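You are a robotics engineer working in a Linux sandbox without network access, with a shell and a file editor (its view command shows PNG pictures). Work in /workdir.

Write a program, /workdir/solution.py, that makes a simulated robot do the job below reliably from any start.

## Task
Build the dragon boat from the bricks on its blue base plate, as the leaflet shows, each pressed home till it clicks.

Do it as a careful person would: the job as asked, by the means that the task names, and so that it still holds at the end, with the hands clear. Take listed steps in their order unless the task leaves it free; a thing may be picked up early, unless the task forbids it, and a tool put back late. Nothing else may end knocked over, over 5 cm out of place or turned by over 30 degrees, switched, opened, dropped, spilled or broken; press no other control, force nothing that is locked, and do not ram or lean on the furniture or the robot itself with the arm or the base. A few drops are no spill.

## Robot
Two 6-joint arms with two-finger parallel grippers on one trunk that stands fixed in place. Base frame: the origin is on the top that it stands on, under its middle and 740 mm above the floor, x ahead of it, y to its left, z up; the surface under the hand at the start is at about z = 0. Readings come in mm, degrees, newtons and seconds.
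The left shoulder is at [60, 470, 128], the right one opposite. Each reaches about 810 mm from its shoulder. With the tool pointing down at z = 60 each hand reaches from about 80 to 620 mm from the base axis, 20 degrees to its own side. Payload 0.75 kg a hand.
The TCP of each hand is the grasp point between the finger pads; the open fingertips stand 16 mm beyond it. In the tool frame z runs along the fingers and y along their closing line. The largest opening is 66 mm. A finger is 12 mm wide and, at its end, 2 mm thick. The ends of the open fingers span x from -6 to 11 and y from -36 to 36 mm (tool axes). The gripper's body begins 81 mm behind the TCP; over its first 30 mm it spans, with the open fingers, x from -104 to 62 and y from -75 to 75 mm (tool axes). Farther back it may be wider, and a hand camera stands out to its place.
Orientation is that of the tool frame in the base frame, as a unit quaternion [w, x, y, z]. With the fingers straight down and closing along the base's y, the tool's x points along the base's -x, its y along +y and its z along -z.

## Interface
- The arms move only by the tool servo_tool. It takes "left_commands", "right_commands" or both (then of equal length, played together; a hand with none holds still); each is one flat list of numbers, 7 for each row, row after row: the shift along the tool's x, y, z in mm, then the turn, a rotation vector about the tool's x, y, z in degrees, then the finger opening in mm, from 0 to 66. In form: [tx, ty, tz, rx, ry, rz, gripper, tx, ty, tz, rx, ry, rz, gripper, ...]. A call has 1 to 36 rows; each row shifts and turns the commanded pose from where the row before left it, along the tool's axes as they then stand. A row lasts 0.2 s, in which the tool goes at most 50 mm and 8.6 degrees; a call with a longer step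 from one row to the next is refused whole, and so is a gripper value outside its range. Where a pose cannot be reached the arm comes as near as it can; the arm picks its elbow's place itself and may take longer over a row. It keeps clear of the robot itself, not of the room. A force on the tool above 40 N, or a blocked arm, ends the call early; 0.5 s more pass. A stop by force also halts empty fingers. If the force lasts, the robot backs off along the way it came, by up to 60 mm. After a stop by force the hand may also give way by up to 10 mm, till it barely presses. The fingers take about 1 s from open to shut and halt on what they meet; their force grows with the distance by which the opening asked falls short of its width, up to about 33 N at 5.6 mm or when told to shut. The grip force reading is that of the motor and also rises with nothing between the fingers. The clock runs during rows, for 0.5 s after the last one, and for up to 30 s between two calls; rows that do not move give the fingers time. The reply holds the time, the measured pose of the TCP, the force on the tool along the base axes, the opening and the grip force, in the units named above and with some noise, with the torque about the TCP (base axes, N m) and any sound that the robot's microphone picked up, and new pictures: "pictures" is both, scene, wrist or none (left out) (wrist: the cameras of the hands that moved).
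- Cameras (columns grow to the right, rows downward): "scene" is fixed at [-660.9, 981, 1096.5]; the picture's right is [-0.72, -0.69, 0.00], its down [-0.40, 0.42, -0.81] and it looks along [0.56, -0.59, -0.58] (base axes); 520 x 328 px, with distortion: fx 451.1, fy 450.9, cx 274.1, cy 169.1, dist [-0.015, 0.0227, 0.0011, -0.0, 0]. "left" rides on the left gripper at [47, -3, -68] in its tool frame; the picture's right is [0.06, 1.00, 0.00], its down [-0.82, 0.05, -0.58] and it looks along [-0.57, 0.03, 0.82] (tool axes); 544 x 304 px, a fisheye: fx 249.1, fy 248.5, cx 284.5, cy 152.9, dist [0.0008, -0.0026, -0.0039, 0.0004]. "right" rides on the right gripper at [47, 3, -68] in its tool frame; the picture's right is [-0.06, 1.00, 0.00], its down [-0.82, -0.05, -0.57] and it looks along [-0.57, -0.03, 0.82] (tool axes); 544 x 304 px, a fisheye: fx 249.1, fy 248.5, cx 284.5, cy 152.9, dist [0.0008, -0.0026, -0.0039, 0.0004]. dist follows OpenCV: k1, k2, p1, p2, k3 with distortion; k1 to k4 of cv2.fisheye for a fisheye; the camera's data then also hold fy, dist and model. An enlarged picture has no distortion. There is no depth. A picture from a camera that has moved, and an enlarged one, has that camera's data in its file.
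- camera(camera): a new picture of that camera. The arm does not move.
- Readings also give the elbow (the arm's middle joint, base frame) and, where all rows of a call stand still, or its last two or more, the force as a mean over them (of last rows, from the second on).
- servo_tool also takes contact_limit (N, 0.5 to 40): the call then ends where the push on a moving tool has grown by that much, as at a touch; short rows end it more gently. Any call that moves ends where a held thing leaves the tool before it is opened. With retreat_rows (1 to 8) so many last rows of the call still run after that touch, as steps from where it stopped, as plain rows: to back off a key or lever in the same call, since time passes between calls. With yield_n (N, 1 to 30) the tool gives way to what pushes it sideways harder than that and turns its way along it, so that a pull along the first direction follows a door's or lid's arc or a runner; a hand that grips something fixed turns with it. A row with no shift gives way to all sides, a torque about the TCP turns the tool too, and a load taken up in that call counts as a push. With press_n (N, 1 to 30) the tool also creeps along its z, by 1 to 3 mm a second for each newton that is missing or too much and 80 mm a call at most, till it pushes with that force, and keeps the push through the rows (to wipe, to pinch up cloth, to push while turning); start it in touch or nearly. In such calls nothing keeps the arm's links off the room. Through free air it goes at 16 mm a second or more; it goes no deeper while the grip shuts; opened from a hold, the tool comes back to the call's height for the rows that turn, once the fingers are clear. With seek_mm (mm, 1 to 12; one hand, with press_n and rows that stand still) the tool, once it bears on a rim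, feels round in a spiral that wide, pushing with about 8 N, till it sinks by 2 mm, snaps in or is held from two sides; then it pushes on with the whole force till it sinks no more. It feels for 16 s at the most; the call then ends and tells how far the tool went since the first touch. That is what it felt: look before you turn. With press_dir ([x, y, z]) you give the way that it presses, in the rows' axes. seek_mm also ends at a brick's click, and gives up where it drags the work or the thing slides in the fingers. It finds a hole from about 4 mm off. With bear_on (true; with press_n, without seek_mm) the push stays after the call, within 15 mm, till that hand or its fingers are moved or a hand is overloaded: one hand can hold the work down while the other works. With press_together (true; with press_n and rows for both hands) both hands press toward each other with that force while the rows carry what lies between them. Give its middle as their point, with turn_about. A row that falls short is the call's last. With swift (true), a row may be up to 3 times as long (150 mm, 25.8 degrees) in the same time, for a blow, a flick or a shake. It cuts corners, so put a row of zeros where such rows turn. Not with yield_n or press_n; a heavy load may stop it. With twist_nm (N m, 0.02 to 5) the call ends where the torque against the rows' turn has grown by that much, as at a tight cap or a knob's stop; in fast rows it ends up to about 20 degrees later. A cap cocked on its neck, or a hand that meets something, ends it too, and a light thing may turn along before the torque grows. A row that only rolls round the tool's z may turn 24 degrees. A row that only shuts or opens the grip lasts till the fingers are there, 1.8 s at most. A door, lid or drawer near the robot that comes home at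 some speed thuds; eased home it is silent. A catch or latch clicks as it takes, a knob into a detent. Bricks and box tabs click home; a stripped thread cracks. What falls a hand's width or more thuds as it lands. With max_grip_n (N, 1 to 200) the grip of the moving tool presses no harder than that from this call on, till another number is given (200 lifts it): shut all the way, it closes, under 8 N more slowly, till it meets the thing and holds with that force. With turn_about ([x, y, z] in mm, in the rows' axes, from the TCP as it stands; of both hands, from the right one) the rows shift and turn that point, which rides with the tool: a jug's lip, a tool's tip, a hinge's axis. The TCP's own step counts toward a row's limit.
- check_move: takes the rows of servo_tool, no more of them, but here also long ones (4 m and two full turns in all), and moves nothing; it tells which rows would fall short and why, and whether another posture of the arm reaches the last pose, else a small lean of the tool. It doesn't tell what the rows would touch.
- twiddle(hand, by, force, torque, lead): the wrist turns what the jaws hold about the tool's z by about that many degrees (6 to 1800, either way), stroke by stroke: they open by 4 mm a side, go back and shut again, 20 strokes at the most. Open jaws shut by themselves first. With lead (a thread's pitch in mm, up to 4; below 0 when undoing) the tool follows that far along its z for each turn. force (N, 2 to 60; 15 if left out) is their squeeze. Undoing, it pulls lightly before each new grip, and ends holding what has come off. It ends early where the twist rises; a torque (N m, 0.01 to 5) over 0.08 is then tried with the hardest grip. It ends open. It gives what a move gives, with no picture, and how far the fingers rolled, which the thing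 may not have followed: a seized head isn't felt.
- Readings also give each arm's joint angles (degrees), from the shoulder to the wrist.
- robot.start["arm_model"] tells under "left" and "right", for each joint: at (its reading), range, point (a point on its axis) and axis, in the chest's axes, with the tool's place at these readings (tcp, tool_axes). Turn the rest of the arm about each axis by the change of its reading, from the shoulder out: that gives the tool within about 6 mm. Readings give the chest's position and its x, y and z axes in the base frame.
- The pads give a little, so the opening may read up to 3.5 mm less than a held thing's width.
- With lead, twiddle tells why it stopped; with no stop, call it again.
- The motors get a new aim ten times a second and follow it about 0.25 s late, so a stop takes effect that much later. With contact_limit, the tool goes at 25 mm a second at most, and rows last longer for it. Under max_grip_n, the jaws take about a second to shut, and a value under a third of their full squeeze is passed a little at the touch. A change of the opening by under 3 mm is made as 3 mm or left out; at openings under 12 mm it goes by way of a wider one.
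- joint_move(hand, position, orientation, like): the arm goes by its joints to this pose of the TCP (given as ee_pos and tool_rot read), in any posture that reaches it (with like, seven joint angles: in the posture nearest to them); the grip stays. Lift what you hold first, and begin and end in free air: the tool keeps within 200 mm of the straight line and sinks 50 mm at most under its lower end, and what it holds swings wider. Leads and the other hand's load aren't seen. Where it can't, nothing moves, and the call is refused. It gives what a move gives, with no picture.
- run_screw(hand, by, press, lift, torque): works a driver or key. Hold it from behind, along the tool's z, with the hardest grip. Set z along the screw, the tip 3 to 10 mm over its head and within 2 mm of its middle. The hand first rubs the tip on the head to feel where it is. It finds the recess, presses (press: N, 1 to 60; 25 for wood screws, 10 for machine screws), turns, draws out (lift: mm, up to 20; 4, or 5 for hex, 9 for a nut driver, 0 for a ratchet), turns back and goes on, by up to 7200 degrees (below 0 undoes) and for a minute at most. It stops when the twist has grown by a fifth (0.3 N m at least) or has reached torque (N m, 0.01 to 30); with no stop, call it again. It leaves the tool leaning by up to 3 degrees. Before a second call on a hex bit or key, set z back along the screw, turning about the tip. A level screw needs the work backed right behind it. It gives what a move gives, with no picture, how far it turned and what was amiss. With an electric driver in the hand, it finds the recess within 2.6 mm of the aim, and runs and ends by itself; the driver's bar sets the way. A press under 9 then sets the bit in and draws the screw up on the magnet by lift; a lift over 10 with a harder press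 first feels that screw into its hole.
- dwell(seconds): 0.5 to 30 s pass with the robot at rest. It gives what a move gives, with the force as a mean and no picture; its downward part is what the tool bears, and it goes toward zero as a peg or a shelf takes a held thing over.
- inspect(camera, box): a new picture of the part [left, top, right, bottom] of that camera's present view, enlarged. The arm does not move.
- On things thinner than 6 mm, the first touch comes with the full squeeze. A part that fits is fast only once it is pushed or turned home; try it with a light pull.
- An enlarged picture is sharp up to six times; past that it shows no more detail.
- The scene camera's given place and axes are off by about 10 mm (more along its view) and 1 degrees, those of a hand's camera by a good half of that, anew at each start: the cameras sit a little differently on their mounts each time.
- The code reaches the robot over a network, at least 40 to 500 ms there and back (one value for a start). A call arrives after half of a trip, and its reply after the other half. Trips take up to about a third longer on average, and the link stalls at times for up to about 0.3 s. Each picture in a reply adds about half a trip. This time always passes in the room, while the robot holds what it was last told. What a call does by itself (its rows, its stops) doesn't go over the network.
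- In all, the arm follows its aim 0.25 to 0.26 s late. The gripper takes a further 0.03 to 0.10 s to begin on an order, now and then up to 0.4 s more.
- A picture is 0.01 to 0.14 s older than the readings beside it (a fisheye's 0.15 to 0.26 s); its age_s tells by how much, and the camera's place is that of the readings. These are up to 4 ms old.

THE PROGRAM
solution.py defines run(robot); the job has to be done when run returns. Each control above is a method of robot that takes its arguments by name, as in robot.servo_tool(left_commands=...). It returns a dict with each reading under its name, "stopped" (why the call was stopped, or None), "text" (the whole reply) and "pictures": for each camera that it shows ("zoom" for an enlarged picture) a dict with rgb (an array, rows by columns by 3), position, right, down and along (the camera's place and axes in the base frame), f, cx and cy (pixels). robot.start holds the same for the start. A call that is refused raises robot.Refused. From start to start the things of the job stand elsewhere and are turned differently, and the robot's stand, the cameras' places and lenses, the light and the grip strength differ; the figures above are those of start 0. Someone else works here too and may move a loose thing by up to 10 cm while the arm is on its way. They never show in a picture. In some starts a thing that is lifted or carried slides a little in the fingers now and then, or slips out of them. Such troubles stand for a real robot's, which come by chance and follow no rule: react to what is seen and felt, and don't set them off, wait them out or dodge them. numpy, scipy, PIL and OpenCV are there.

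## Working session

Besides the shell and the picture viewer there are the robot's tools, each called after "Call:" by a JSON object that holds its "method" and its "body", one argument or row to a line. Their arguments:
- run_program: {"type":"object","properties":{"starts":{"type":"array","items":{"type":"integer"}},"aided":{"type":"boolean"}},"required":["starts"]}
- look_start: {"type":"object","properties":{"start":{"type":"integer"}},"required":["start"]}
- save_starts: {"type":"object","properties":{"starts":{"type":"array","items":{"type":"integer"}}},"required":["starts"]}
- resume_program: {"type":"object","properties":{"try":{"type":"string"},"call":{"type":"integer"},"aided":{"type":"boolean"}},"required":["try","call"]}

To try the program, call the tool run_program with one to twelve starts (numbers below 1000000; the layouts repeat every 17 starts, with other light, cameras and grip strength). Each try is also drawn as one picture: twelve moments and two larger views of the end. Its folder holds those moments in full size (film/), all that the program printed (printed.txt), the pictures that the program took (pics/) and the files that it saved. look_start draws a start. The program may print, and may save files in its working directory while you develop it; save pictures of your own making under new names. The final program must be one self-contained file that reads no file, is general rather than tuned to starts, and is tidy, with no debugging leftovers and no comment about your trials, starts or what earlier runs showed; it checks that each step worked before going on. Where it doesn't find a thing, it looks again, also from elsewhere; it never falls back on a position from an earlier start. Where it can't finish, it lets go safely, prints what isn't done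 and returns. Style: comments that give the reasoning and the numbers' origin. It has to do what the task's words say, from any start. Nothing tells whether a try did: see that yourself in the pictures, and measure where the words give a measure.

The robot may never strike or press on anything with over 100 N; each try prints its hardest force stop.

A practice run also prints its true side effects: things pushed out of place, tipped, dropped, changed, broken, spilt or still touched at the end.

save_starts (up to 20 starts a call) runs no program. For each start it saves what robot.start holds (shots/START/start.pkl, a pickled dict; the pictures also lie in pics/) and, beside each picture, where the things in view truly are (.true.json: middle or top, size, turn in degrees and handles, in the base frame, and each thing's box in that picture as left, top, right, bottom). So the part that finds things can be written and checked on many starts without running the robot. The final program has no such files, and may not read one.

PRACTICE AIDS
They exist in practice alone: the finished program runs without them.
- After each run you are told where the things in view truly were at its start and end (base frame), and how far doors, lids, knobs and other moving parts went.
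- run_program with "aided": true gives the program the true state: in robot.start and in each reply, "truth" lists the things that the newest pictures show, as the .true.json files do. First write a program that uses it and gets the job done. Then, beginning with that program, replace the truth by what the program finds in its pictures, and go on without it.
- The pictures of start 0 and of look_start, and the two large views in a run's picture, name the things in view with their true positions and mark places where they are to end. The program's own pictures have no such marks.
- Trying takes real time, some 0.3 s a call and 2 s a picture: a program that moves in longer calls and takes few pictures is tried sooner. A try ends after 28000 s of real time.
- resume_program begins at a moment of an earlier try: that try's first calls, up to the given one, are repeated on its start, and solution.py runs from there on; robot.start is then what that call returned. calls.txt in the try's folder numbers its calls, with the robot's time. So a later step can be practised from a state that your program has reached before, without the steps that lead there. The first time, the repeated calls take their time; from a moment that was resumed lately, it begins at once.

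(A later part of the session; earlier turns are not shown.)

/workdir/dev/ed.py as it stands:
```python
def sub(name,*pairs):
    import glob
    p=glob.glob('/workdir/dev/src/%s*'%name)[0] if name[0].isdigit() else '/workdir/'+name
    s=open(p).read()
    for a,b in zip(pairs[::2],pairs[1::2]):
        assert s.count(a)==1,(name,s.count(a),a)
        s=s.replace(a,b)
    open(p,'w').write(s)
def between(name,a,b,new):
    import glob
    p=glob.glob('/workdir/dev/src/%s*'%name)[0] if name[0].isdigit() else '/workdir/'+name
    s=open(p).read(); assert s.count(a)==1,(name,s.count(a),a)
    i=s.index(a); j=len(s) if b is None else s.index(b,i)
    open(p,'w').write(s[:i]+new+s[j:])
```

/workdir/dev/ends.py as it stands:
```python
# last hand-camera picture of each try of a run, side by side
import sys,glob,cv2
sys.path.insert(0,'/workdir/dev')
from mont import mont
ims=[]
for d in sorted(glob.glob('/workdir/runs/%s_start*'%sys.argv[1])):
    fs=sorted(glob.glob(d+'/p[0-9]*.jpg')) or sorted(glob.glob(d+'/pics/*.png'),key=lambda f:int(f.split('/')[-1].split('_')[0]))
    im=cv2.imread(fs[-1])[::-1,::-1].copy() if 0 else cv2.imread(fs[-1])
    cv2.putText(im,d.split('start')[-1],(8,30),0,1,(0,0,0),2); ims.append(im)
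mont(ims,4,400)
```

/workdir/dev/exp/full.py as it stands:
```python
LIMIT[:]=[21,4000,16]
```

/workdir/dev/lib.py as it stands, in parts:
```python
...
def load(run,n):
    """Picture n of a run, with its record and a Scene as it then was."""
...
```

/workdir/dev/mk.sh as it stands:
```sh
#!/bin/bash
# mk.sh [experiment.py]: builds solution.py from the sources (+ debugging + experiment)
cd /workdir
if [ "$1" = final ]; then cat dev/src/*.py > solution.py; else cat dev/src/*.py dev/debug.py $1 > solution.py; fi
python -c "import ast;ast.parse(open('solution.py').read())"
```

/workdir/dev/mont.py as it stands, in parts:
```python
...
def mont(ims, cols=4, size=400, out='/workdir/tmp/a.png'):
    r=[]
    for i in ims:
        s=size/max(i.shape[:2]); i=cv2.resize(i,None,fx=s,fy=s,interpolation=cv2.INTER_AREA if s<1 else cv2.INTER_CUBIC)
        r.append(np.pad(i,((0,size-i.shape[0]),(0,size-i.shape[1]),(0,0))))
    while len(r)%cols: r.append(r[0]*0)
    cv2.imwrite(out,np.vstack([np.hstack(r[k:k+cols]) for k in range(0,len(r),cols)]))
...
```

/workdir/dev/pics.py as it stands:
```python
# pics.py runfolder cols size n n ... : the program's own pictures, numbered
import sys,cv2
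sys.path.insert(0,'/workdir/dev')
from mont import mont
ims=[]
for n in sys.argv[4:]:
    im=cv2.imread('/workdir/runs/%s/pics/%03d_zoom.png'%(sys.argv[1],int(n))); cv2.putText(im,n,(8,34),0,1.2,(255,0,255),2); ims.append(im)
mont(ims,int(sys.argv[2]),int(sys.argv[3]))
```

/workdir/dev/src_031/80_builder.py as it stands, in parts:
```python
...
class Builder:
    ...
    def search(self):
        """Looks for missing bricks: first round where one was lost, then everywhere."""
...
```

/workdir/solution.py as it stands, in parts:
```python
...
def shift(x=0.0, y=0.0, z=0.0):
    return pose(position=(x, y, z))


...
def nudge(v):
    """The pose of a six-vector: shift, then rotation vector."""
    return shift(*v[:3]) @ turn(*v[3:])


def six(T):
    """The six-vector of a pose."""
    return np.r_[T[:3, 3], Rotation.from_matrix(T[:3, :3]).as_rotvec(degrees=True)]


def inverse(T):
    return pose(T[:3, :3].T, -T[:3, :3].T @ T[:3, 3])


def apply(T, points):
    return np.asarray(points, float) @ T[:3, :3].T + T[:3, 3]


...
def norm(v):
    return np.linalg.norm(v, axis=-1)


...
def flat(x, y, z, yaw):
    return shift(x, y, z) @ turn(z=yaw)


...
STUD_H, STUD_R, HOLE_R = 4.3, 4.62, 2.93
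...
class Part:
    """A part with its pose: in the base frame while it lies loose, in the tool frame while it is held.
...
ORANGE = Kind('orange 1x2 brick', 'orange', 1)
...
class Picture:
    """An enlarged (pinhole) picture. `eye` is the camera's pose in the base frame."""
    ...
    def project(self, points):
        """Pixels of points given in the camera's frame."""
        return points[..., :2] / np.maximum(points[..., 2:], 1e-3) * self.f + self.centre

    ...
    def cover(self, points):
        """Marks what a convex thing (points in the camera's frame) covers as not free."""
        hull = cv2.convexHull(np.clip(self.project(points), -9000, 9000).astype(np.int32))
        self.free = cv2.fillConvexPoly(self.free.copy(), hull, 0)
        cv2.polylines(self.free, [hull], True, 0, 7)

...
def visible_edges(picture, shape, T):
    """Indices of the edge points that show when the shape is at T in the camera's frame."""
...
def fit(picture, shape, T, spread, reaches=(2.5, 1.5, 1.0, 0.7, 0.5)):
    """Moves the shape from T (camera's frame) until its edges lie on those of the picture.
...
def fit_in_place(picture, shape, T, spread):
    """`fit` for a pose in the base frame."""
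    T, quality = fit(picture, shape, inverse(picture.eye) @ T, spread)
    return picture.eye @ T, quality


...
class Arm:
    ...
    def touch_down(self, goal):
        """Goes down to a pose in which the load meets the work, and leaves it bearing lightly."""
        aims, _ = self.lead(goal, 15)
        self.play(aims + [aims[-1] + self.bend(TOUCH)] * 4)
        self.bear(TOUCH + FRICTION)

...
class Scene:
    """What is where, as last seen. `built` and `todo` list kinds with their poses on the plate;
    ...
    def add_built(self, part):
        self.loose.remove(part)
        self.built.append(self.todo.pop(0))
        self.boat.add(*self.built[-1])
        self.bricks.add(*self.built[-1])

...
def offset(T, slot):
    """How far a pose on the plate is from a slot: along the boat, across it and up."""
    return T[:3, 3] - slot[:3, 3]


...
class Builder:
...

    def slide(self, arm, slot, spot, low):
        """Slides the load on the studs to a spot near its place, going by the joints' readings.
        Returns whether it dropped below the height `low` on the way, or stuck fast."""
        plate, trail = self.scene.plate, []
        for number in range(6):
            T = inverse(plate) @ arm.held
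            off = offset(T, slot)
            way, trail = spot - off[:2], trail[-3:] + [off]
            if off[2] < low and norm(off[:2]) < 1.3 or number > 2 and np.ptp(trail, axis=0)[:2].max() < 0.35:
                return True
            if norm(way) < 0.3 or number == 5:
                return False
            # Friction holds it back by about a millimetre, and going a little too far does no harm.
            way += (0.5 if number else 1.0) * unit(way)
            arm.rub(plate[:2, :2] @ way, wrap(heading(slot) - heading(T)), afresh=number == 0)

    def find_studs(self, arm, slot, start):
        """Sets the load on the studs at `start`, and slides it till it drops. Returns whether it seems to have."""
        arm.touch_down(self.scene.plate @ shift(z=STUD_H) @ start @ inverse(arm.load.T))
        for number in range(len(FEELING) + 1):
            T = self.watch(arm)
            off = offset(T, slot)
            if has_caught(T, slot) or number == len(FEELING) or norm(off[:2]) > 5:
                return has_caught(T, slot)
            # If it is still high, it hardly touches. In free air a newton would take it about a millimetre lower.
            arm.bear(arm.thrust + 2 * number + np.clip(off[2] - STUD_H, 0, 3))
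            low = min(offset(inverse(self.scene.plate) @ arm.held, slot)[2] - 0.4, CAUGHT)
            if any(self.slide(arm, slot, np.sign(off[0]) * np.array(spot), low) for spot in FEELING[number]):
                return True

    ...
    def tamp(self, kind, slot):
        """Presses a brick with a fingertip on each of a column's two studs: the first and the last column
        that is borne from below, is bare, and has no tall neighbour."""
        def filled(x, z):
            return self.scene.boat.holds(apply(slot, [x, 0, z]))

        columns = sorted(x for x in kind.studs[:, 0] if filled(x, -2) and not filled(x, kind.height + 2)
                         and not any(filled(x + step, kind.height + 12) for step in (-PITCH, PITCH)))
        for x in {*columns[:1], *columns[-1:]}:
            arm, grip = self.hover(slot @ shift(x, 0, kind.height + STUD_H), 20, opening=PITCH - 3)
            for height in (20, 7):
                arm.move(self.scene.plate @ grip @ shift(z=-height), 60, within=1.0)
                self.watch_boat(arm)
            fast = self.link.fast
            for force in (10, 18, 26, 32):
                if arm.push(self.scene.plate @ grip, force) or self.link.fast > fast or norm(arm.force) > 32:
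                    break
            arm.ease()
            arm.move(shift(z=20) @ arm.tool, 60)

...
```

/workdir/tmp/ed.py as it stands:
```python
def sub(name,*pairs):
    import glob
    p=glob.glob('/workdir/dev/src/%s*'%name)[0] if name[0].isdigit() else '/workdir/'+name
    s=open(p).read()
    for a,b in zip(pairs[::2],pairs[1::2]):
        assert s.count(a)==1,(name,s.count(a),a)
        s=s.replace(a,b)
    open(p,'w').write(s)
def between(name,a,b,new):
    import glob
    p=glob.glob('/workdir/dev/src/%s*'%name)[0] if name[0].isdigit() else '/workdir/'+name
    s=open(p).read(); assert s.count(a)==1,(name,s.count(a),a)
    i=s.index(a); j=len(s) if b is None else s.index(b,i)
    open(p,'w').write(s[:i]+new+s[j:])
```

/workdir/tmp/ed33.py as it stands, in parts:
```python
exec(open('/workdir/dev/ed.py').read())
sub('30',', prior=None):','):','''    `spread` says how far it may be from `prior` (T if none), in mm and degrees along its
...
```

View /workdir/tmp/a.png

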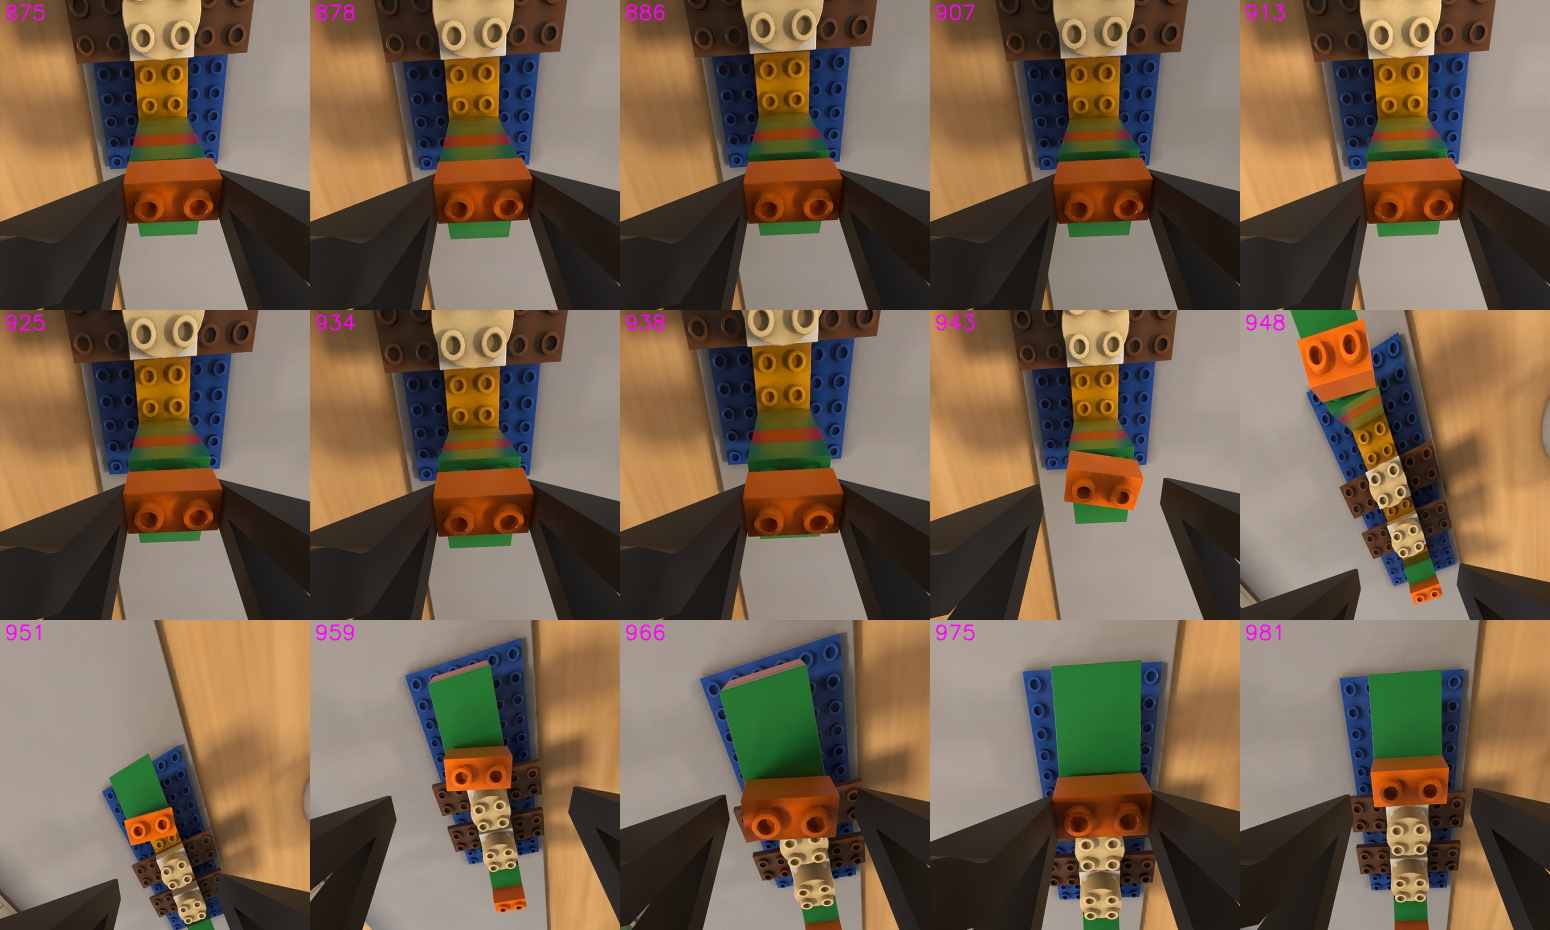

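```bash
cd /workdir; cat > tmp/w1.py <<'EOF'
import sys,json,cv2,numpy as np
sys.path.insert(0,'/workdir'); sys.path.insert(0,'/workdir/dev')
from solution import *
from mont import mont
np.set_printoptions(precision=2,suppress=True,linewidth=200)
def pic(n):
    f='/workdir/runs/031_start10006/pics/%03d_zoom'%n
    j=json.load(open(f+'.json')); j['rgb']=cv2.imread(f+'.png')[...,::-1].copy(); return Picture(j)
sc=Scene()
for _ in range(19):
    p=Part(sc.todo[0][0],np.eye(4)); sc.loose.append(p); sc.add_built(p)
slot=sc.todo[0][1]
p=pic(878); best=[]
rng=np.random.default_rng(0)
for _ in range(300):
    T=flat(219,-3,9,-89)@nudge(rng.normal(size=6)*[10,10,10,1,1,3])
    for _ in range(3): T,q=fit_in_place(p,sc.boat,T,(8,8,8,4,4,4))
    best.append((q,T))
q,P=max(best,key=lambda e:e[0]); print(q,six(P))
ims=[];O=None
for n in (875,878,886,907,911,913,925,934,936,938):
    p=pic(n)
    if O is None:
        c=[fit(p,ORANGE,inverse(p.eye)@P@shift(z=6)@slot@nudge(rng.normal(size=6)*[2,2,2,1,1,1]),(4,4,4,2,2,2)) for _ in range(40)]
        O=max(c,key=lambda e:e[1])[0]
    O,qo=fit(p,ORANGE,O,(1,1,1,.5,.5,.5))
    p.cover(apply(O,ORANGE.extremes)); p.free[330:,:215]=0; p.free[330:,390:]=0; p.free[280:,:180]=0;p.free[280:,420:]=0
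    for _ in range(2): P,q=fit_in_place(p,sc.boat,P,(5,5,5,3,3,3))
    T=inverse(P)@p.eye@O
    print(n,'%.2f %.2f'%(q,qo),offset(T,slot),six(T@inverse(slot))[3:],six(P))
    im=cv2.resize(p.rgb[150:450,150:450,::-1].copy(),None,fx=2,fy=2,interpolation=cv2.INTER_CUBIC)
    X=inverse(p.eye)@P
    for u,v in p.project(apply(X,sc.boat.points[visible_edges(p,sc.boat,X)])): cv2.circle(im,(int((u-150+.5)*2),int((v-150+.5)*2)),1,(255,0,255),-1)
    ims.append(im)
mont([ims[i] for i in (1,3,7)],3,520)
EOF
python tmp/w1.py
```

```text
0.8680059130544078 [220.05   3.17   9.37  -0.09   2.4  -89.84]
875 0.93 0.94 [-2.34  0.49  7.03] [-0.02 -0.14 -0.22] [220.05   3.36   9.56  -0.04   2.39 -89.8 ]
878 0.93 0.95 [-1.56  0.02  3.56] [ 0.02  0.08 -0.15] [220.05   3.18   9.41  -0.07   2.41 -89.84]
886 0.90 0.94 [0.8  0.05 3.53] [-0.02  0.12 -0.32] [220.14   3.14   9.61  -0.16   2.4  -89.82]
907 0.84 0.93 [-0.86  0.26  3.65] [-0.15  0.73  0.27] [219.86   4.24   9.52  -0.04   2.54 -89.67]
911 0.85 0.94 [-2.35  0.56  7.63] [-0.35  0.28  0.1 ] [220.12   3.18   9.37  -0.16   2.41 -89.77]
913 0.84 0.94 [-1.38  1.04  3.87] [-0.18  0.21 -0.19] [220.04   3.04   9.4   -0.2    2.38 -89.8 ]
925 0.86 0.95 [ 1.42 -0.33  3.84] [ 0.13 -0.57 -0.11] [220.2    3.03   9.14  -0.23   2.38 -89.8 ]
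934 0.82 0.66 [-0.53  0.21  3.07] [ 0.02  0.83 -0.25] [220.56   3.39   9.17  -0.16   2.37 -89.81]
936 0.94 0.66 [4.22 0.1  3.63] [-0.08 -3.11 -0.46] [219.79   3.12   8.57  -0.27   2.42 -89.76]
938 0.94 0.65 [4.1  0.12 3.61] [-0.05 -2.96 -0.53] [219.79   3.08   8.57  -0.28   2.42 -89.76]
```

View /workdir/tmp/a.png

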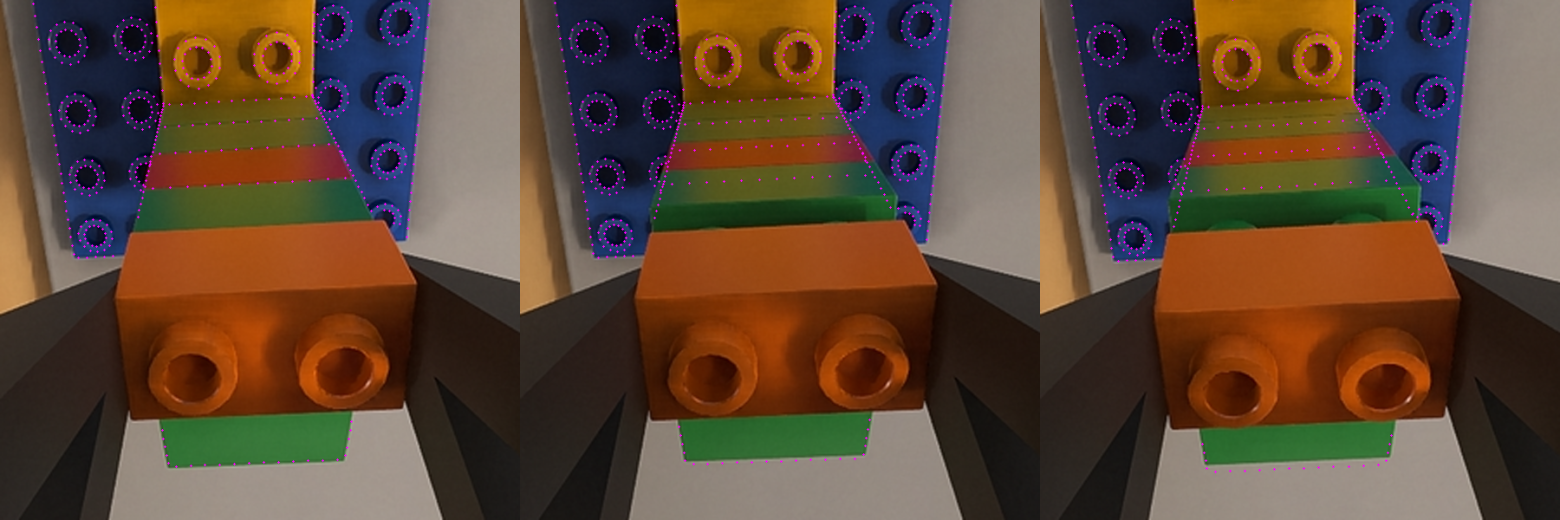

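```bash
cd /workdir; python - <<'EOF'
import glob,re
tot=0
for d in sorted(glob.glob('runs/02[4-9]_*')+glob.glob('runs/030_*')):
    try: L=open(d+'/log.txt').read().split('\n')
    except: continue
    if d[5:8] in('028','029','030'): tot+=1
    else: continue
    built=0
    for i,l in enumerate(L):
        m=re.search(r'BUILT (\d+)',l)
        if m: built=int(m.group(1))
        if 'pop' in l and 'heard' in l:
            nxt=[x.split()[1] for x in L[i+1:i+2] if x]; prv=[x.split()[1] for x in L[i-1:i]]
            seq=''
            for x in L[i+1:i+60]:
                w=x.split()
                if len(w)<2: continue
                k={'rub':'r','push':'p','touch':'t','tamp':'T','!!':'!','BUILT':'#'}.get(w[1],'')
                if 'heard' in x: k='('+x.split('heard: ')[1].split("'")[0]+')'
                seq+=k
                if k=='#': break
            print(d[5:],'brick',built+1,l.split()[0],l.split('heard: ')[1][:14],prv,nxt,seq)
print(tot)
EOF
```

```text
028_start19 brick 8 422 pop'] ['push'] ['tamp'] Tpppppppp#
028_start20 brick 16 789 pop'] ['again'] ['held'] !trr(click)ppppppTpppppppp#
028_start33 brick 15 1066 pop, click'] ['bear'] ['rub'] r(click)p#
028_start42 brick 9 552 pop'] ['push'] ['tamp'] T(click)ppppp#
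029_start51 brick 14 760 pop'] ['bear'] ['rub'] r(click, click)p#
029_start92 brick 17 802 click, pop'] ['rub'] ['push'] pp(click)p#
030_start63 brick 20 757 pop'] ['push'] ['tamp'] T(click)p#
030_start67 brick 14 778 pop'] ['rel'] ['bear'] t(click, click)p#
030_start67 brick 15 852 pop, click'] ['rub'] ['rub'] r(click)p#
34
```

```bash
cd /workdir; python - <<'EOF'
import glob,json,numpy as np
d='runs/031_start6002'
fs=sorted(glob.glob(d+'/pics/*zoom.png'),key=lambda f:int(f.split('/')[-1].split('_')[0]))
P=[(int(f.split('/')[-1].split('_')[0]),np.round(json.load(open(f[:-4]+'.json'))['position']).astype(int).tolist()) for f in fs]
hi=[i for i,(n,p) in enumerate(P) if p[2]>262 and i>40]
print([P[i][0] for i in hi])
i=[i for i in hi if P[i][0]>200][0]
print(P[i-6:i+40])
EOF
```

```text
[167, 201, 633, 635, 638, 641, 643, 1110]
[(167, [147, 51, 316]), (170, [132, 70, 144]), (175, [134, 70, 107]), (182, [135, 71, 108]), (186, [135, 70, 97]), (189, [136, 70, 96]), (201, [180, 74, 295]), (203, [271, 260, 145]), (207, [272, 262, 124]), (210, [271, 263, 100]), (213, [269, 264, 130]), (218, [210, 2, 135]), (220, [207, 3, 113]), (222, [207, 2, 110]), (226, [208, 4, 108]), (234, [207, 5, 138]), (240, [354, -100, 141]), (244, [354, -103, 123]), (249, [353, -102, 100]), (252, [352, -104, 127]), (257, [205, -46, 139]), (259, [204, -45, 133]), (262, [204, -45, 114]), (264, [204, -45, 111]), (275, [203, -43, 137]), (280, [185, 338, 151]), (284, [179, 339, 132]), (288, [173, 335, 108]), (292, [172, 336, 138]), (296, [187, 160, 137]), (300, [195, 165, 136]), (303, [239, 194, 143]), (306, [240, 195, 123]), (308, [240, 196, 100]), (311, [240, 198, 129]), (316, [210, -95, 132]), (322, [208, -93, 132]), (325, [208, -92, 113]), (327, [208, -92, 110]), (335, [208, -90, 134]), (340, [370, 119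, 143]), (343, [370, 121, 124]), (345, [371, 120, 100]), (348, [372, 118, 125]), (353, [208, 21, 155]), (355, [208, 21, 134])]
```

```bash
cd /workdir; L=$(ls runs/031_start6002/pics | grep zoom.png | sed 's/_.*//' | sort -n | awk '$1>=612 && $1<=700' | tr '\n' ' '); echo $L; python dev/pics.py 031_start6002 6 250 $(echo $L | cut -d' ' -f1-18)
```

```text
613 616 621 630 633 635 638 641 643 646 651 658 662 667 669 673 679 683 692 699
```

View /workdir/tmp/a.png

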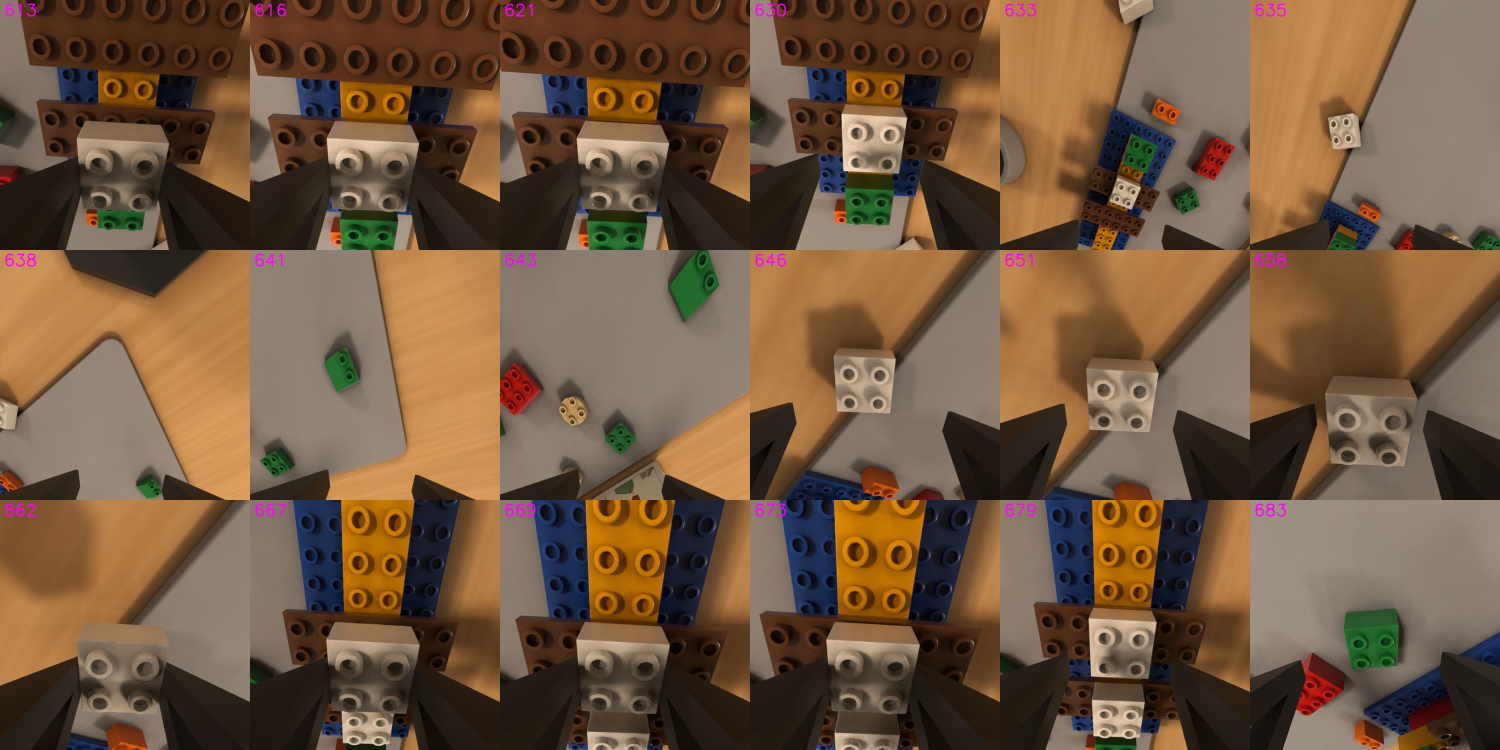

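```bash
cd /workdir; L=$(ls runs/031_start6002/pics | grep zoom.png | sed 's/_.*//' | sort -n | awk '$1>=100 && $1<=202' | tr '\n' ' '); echo $L; python dev/pics.py 031_start6002 6 250 $(echo $L | tr ' ' '\n' | tail -18)
```

```text
101 104 108 111 113 115 118 120 123 126 128 131 136 140 145 149 151 156 158 167 170 175 182 186 189 201
```

View /workdir/tmp/a.png

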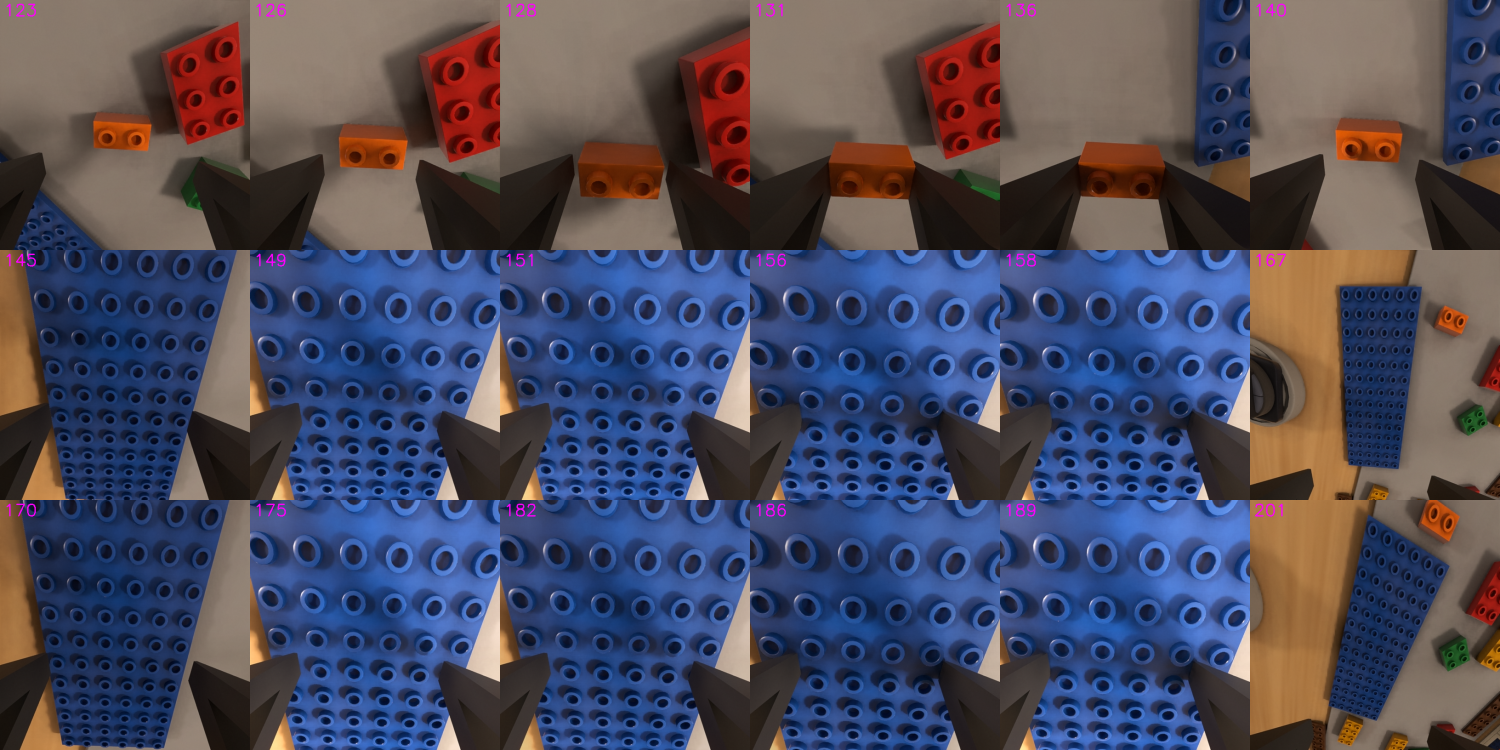

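```bash
cd /workdir; cp solution.py dev/final_031.py; cat > tmp/ed34.py <<'EOF'
exec(open('/workdir/dev/ed.py').read())
sub('80','''    def slide(self, arm, slot, spot, low):
        """Slides the load on the studs to a spot near its place, going by the joints' readings.
        Returns whether it dropped below the height `low` on the way, or stuck fast."""
''','''    def slide(self, arm, slot, spot, low, fast):
        """Slides the load on the studs to a spot near its place, going by the joints' readings.

        Returns whether it is time to push: it has dropped below the height `low`, or it sticks, or fewer
        than `fast` bricks still sit fast. Once a joint has popped, sliding on would only tip the tower.
        """
''','''            if off[2] < low and norm(off[:2]) < 1.3 or number > 2 and np.ptp(trail, axis=0)[:2].max() < 0.35:
                return True
''','''            stuck = number > 2 and np.ptp(trail, axis=0)[:2].max() < 0.35
            if off[2] < low and norm(off[:2]) < 1.3 or stuck or self.link.fast < fast:
                return True
''','''        arm.touch_down(self.scene.plate @ shift(z=STUD_H)''','''        fast = self.link.fast
        arm.touch_down(self.scene.plate @ shift(z=STUD_H)''','np.array(spot), low) for spot','np.array(spot), low, fast) for spot')
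EOF
python tmp/ed34.py; dev/mk.sh final; awk 'length>120{print FILENAME": "FNR": "length}' solution.py; dev/mk.sh dev/exp/full.py; cp -r dev/src dev/src_032; python -c "
print([(s,s%17) for s in (20001,30002,40003,50004,60005,70006,80007,90008,100009,110010,120011,130012)])"
```

```text
[(20001, 9), (30002, 14), (40003, 2), (50004, 7), (60005, 12), (70006, 0), (80007, 5), (90008, 10), (100009, 15), (110010, 3), (120011, 8), (130012, 13)]
```

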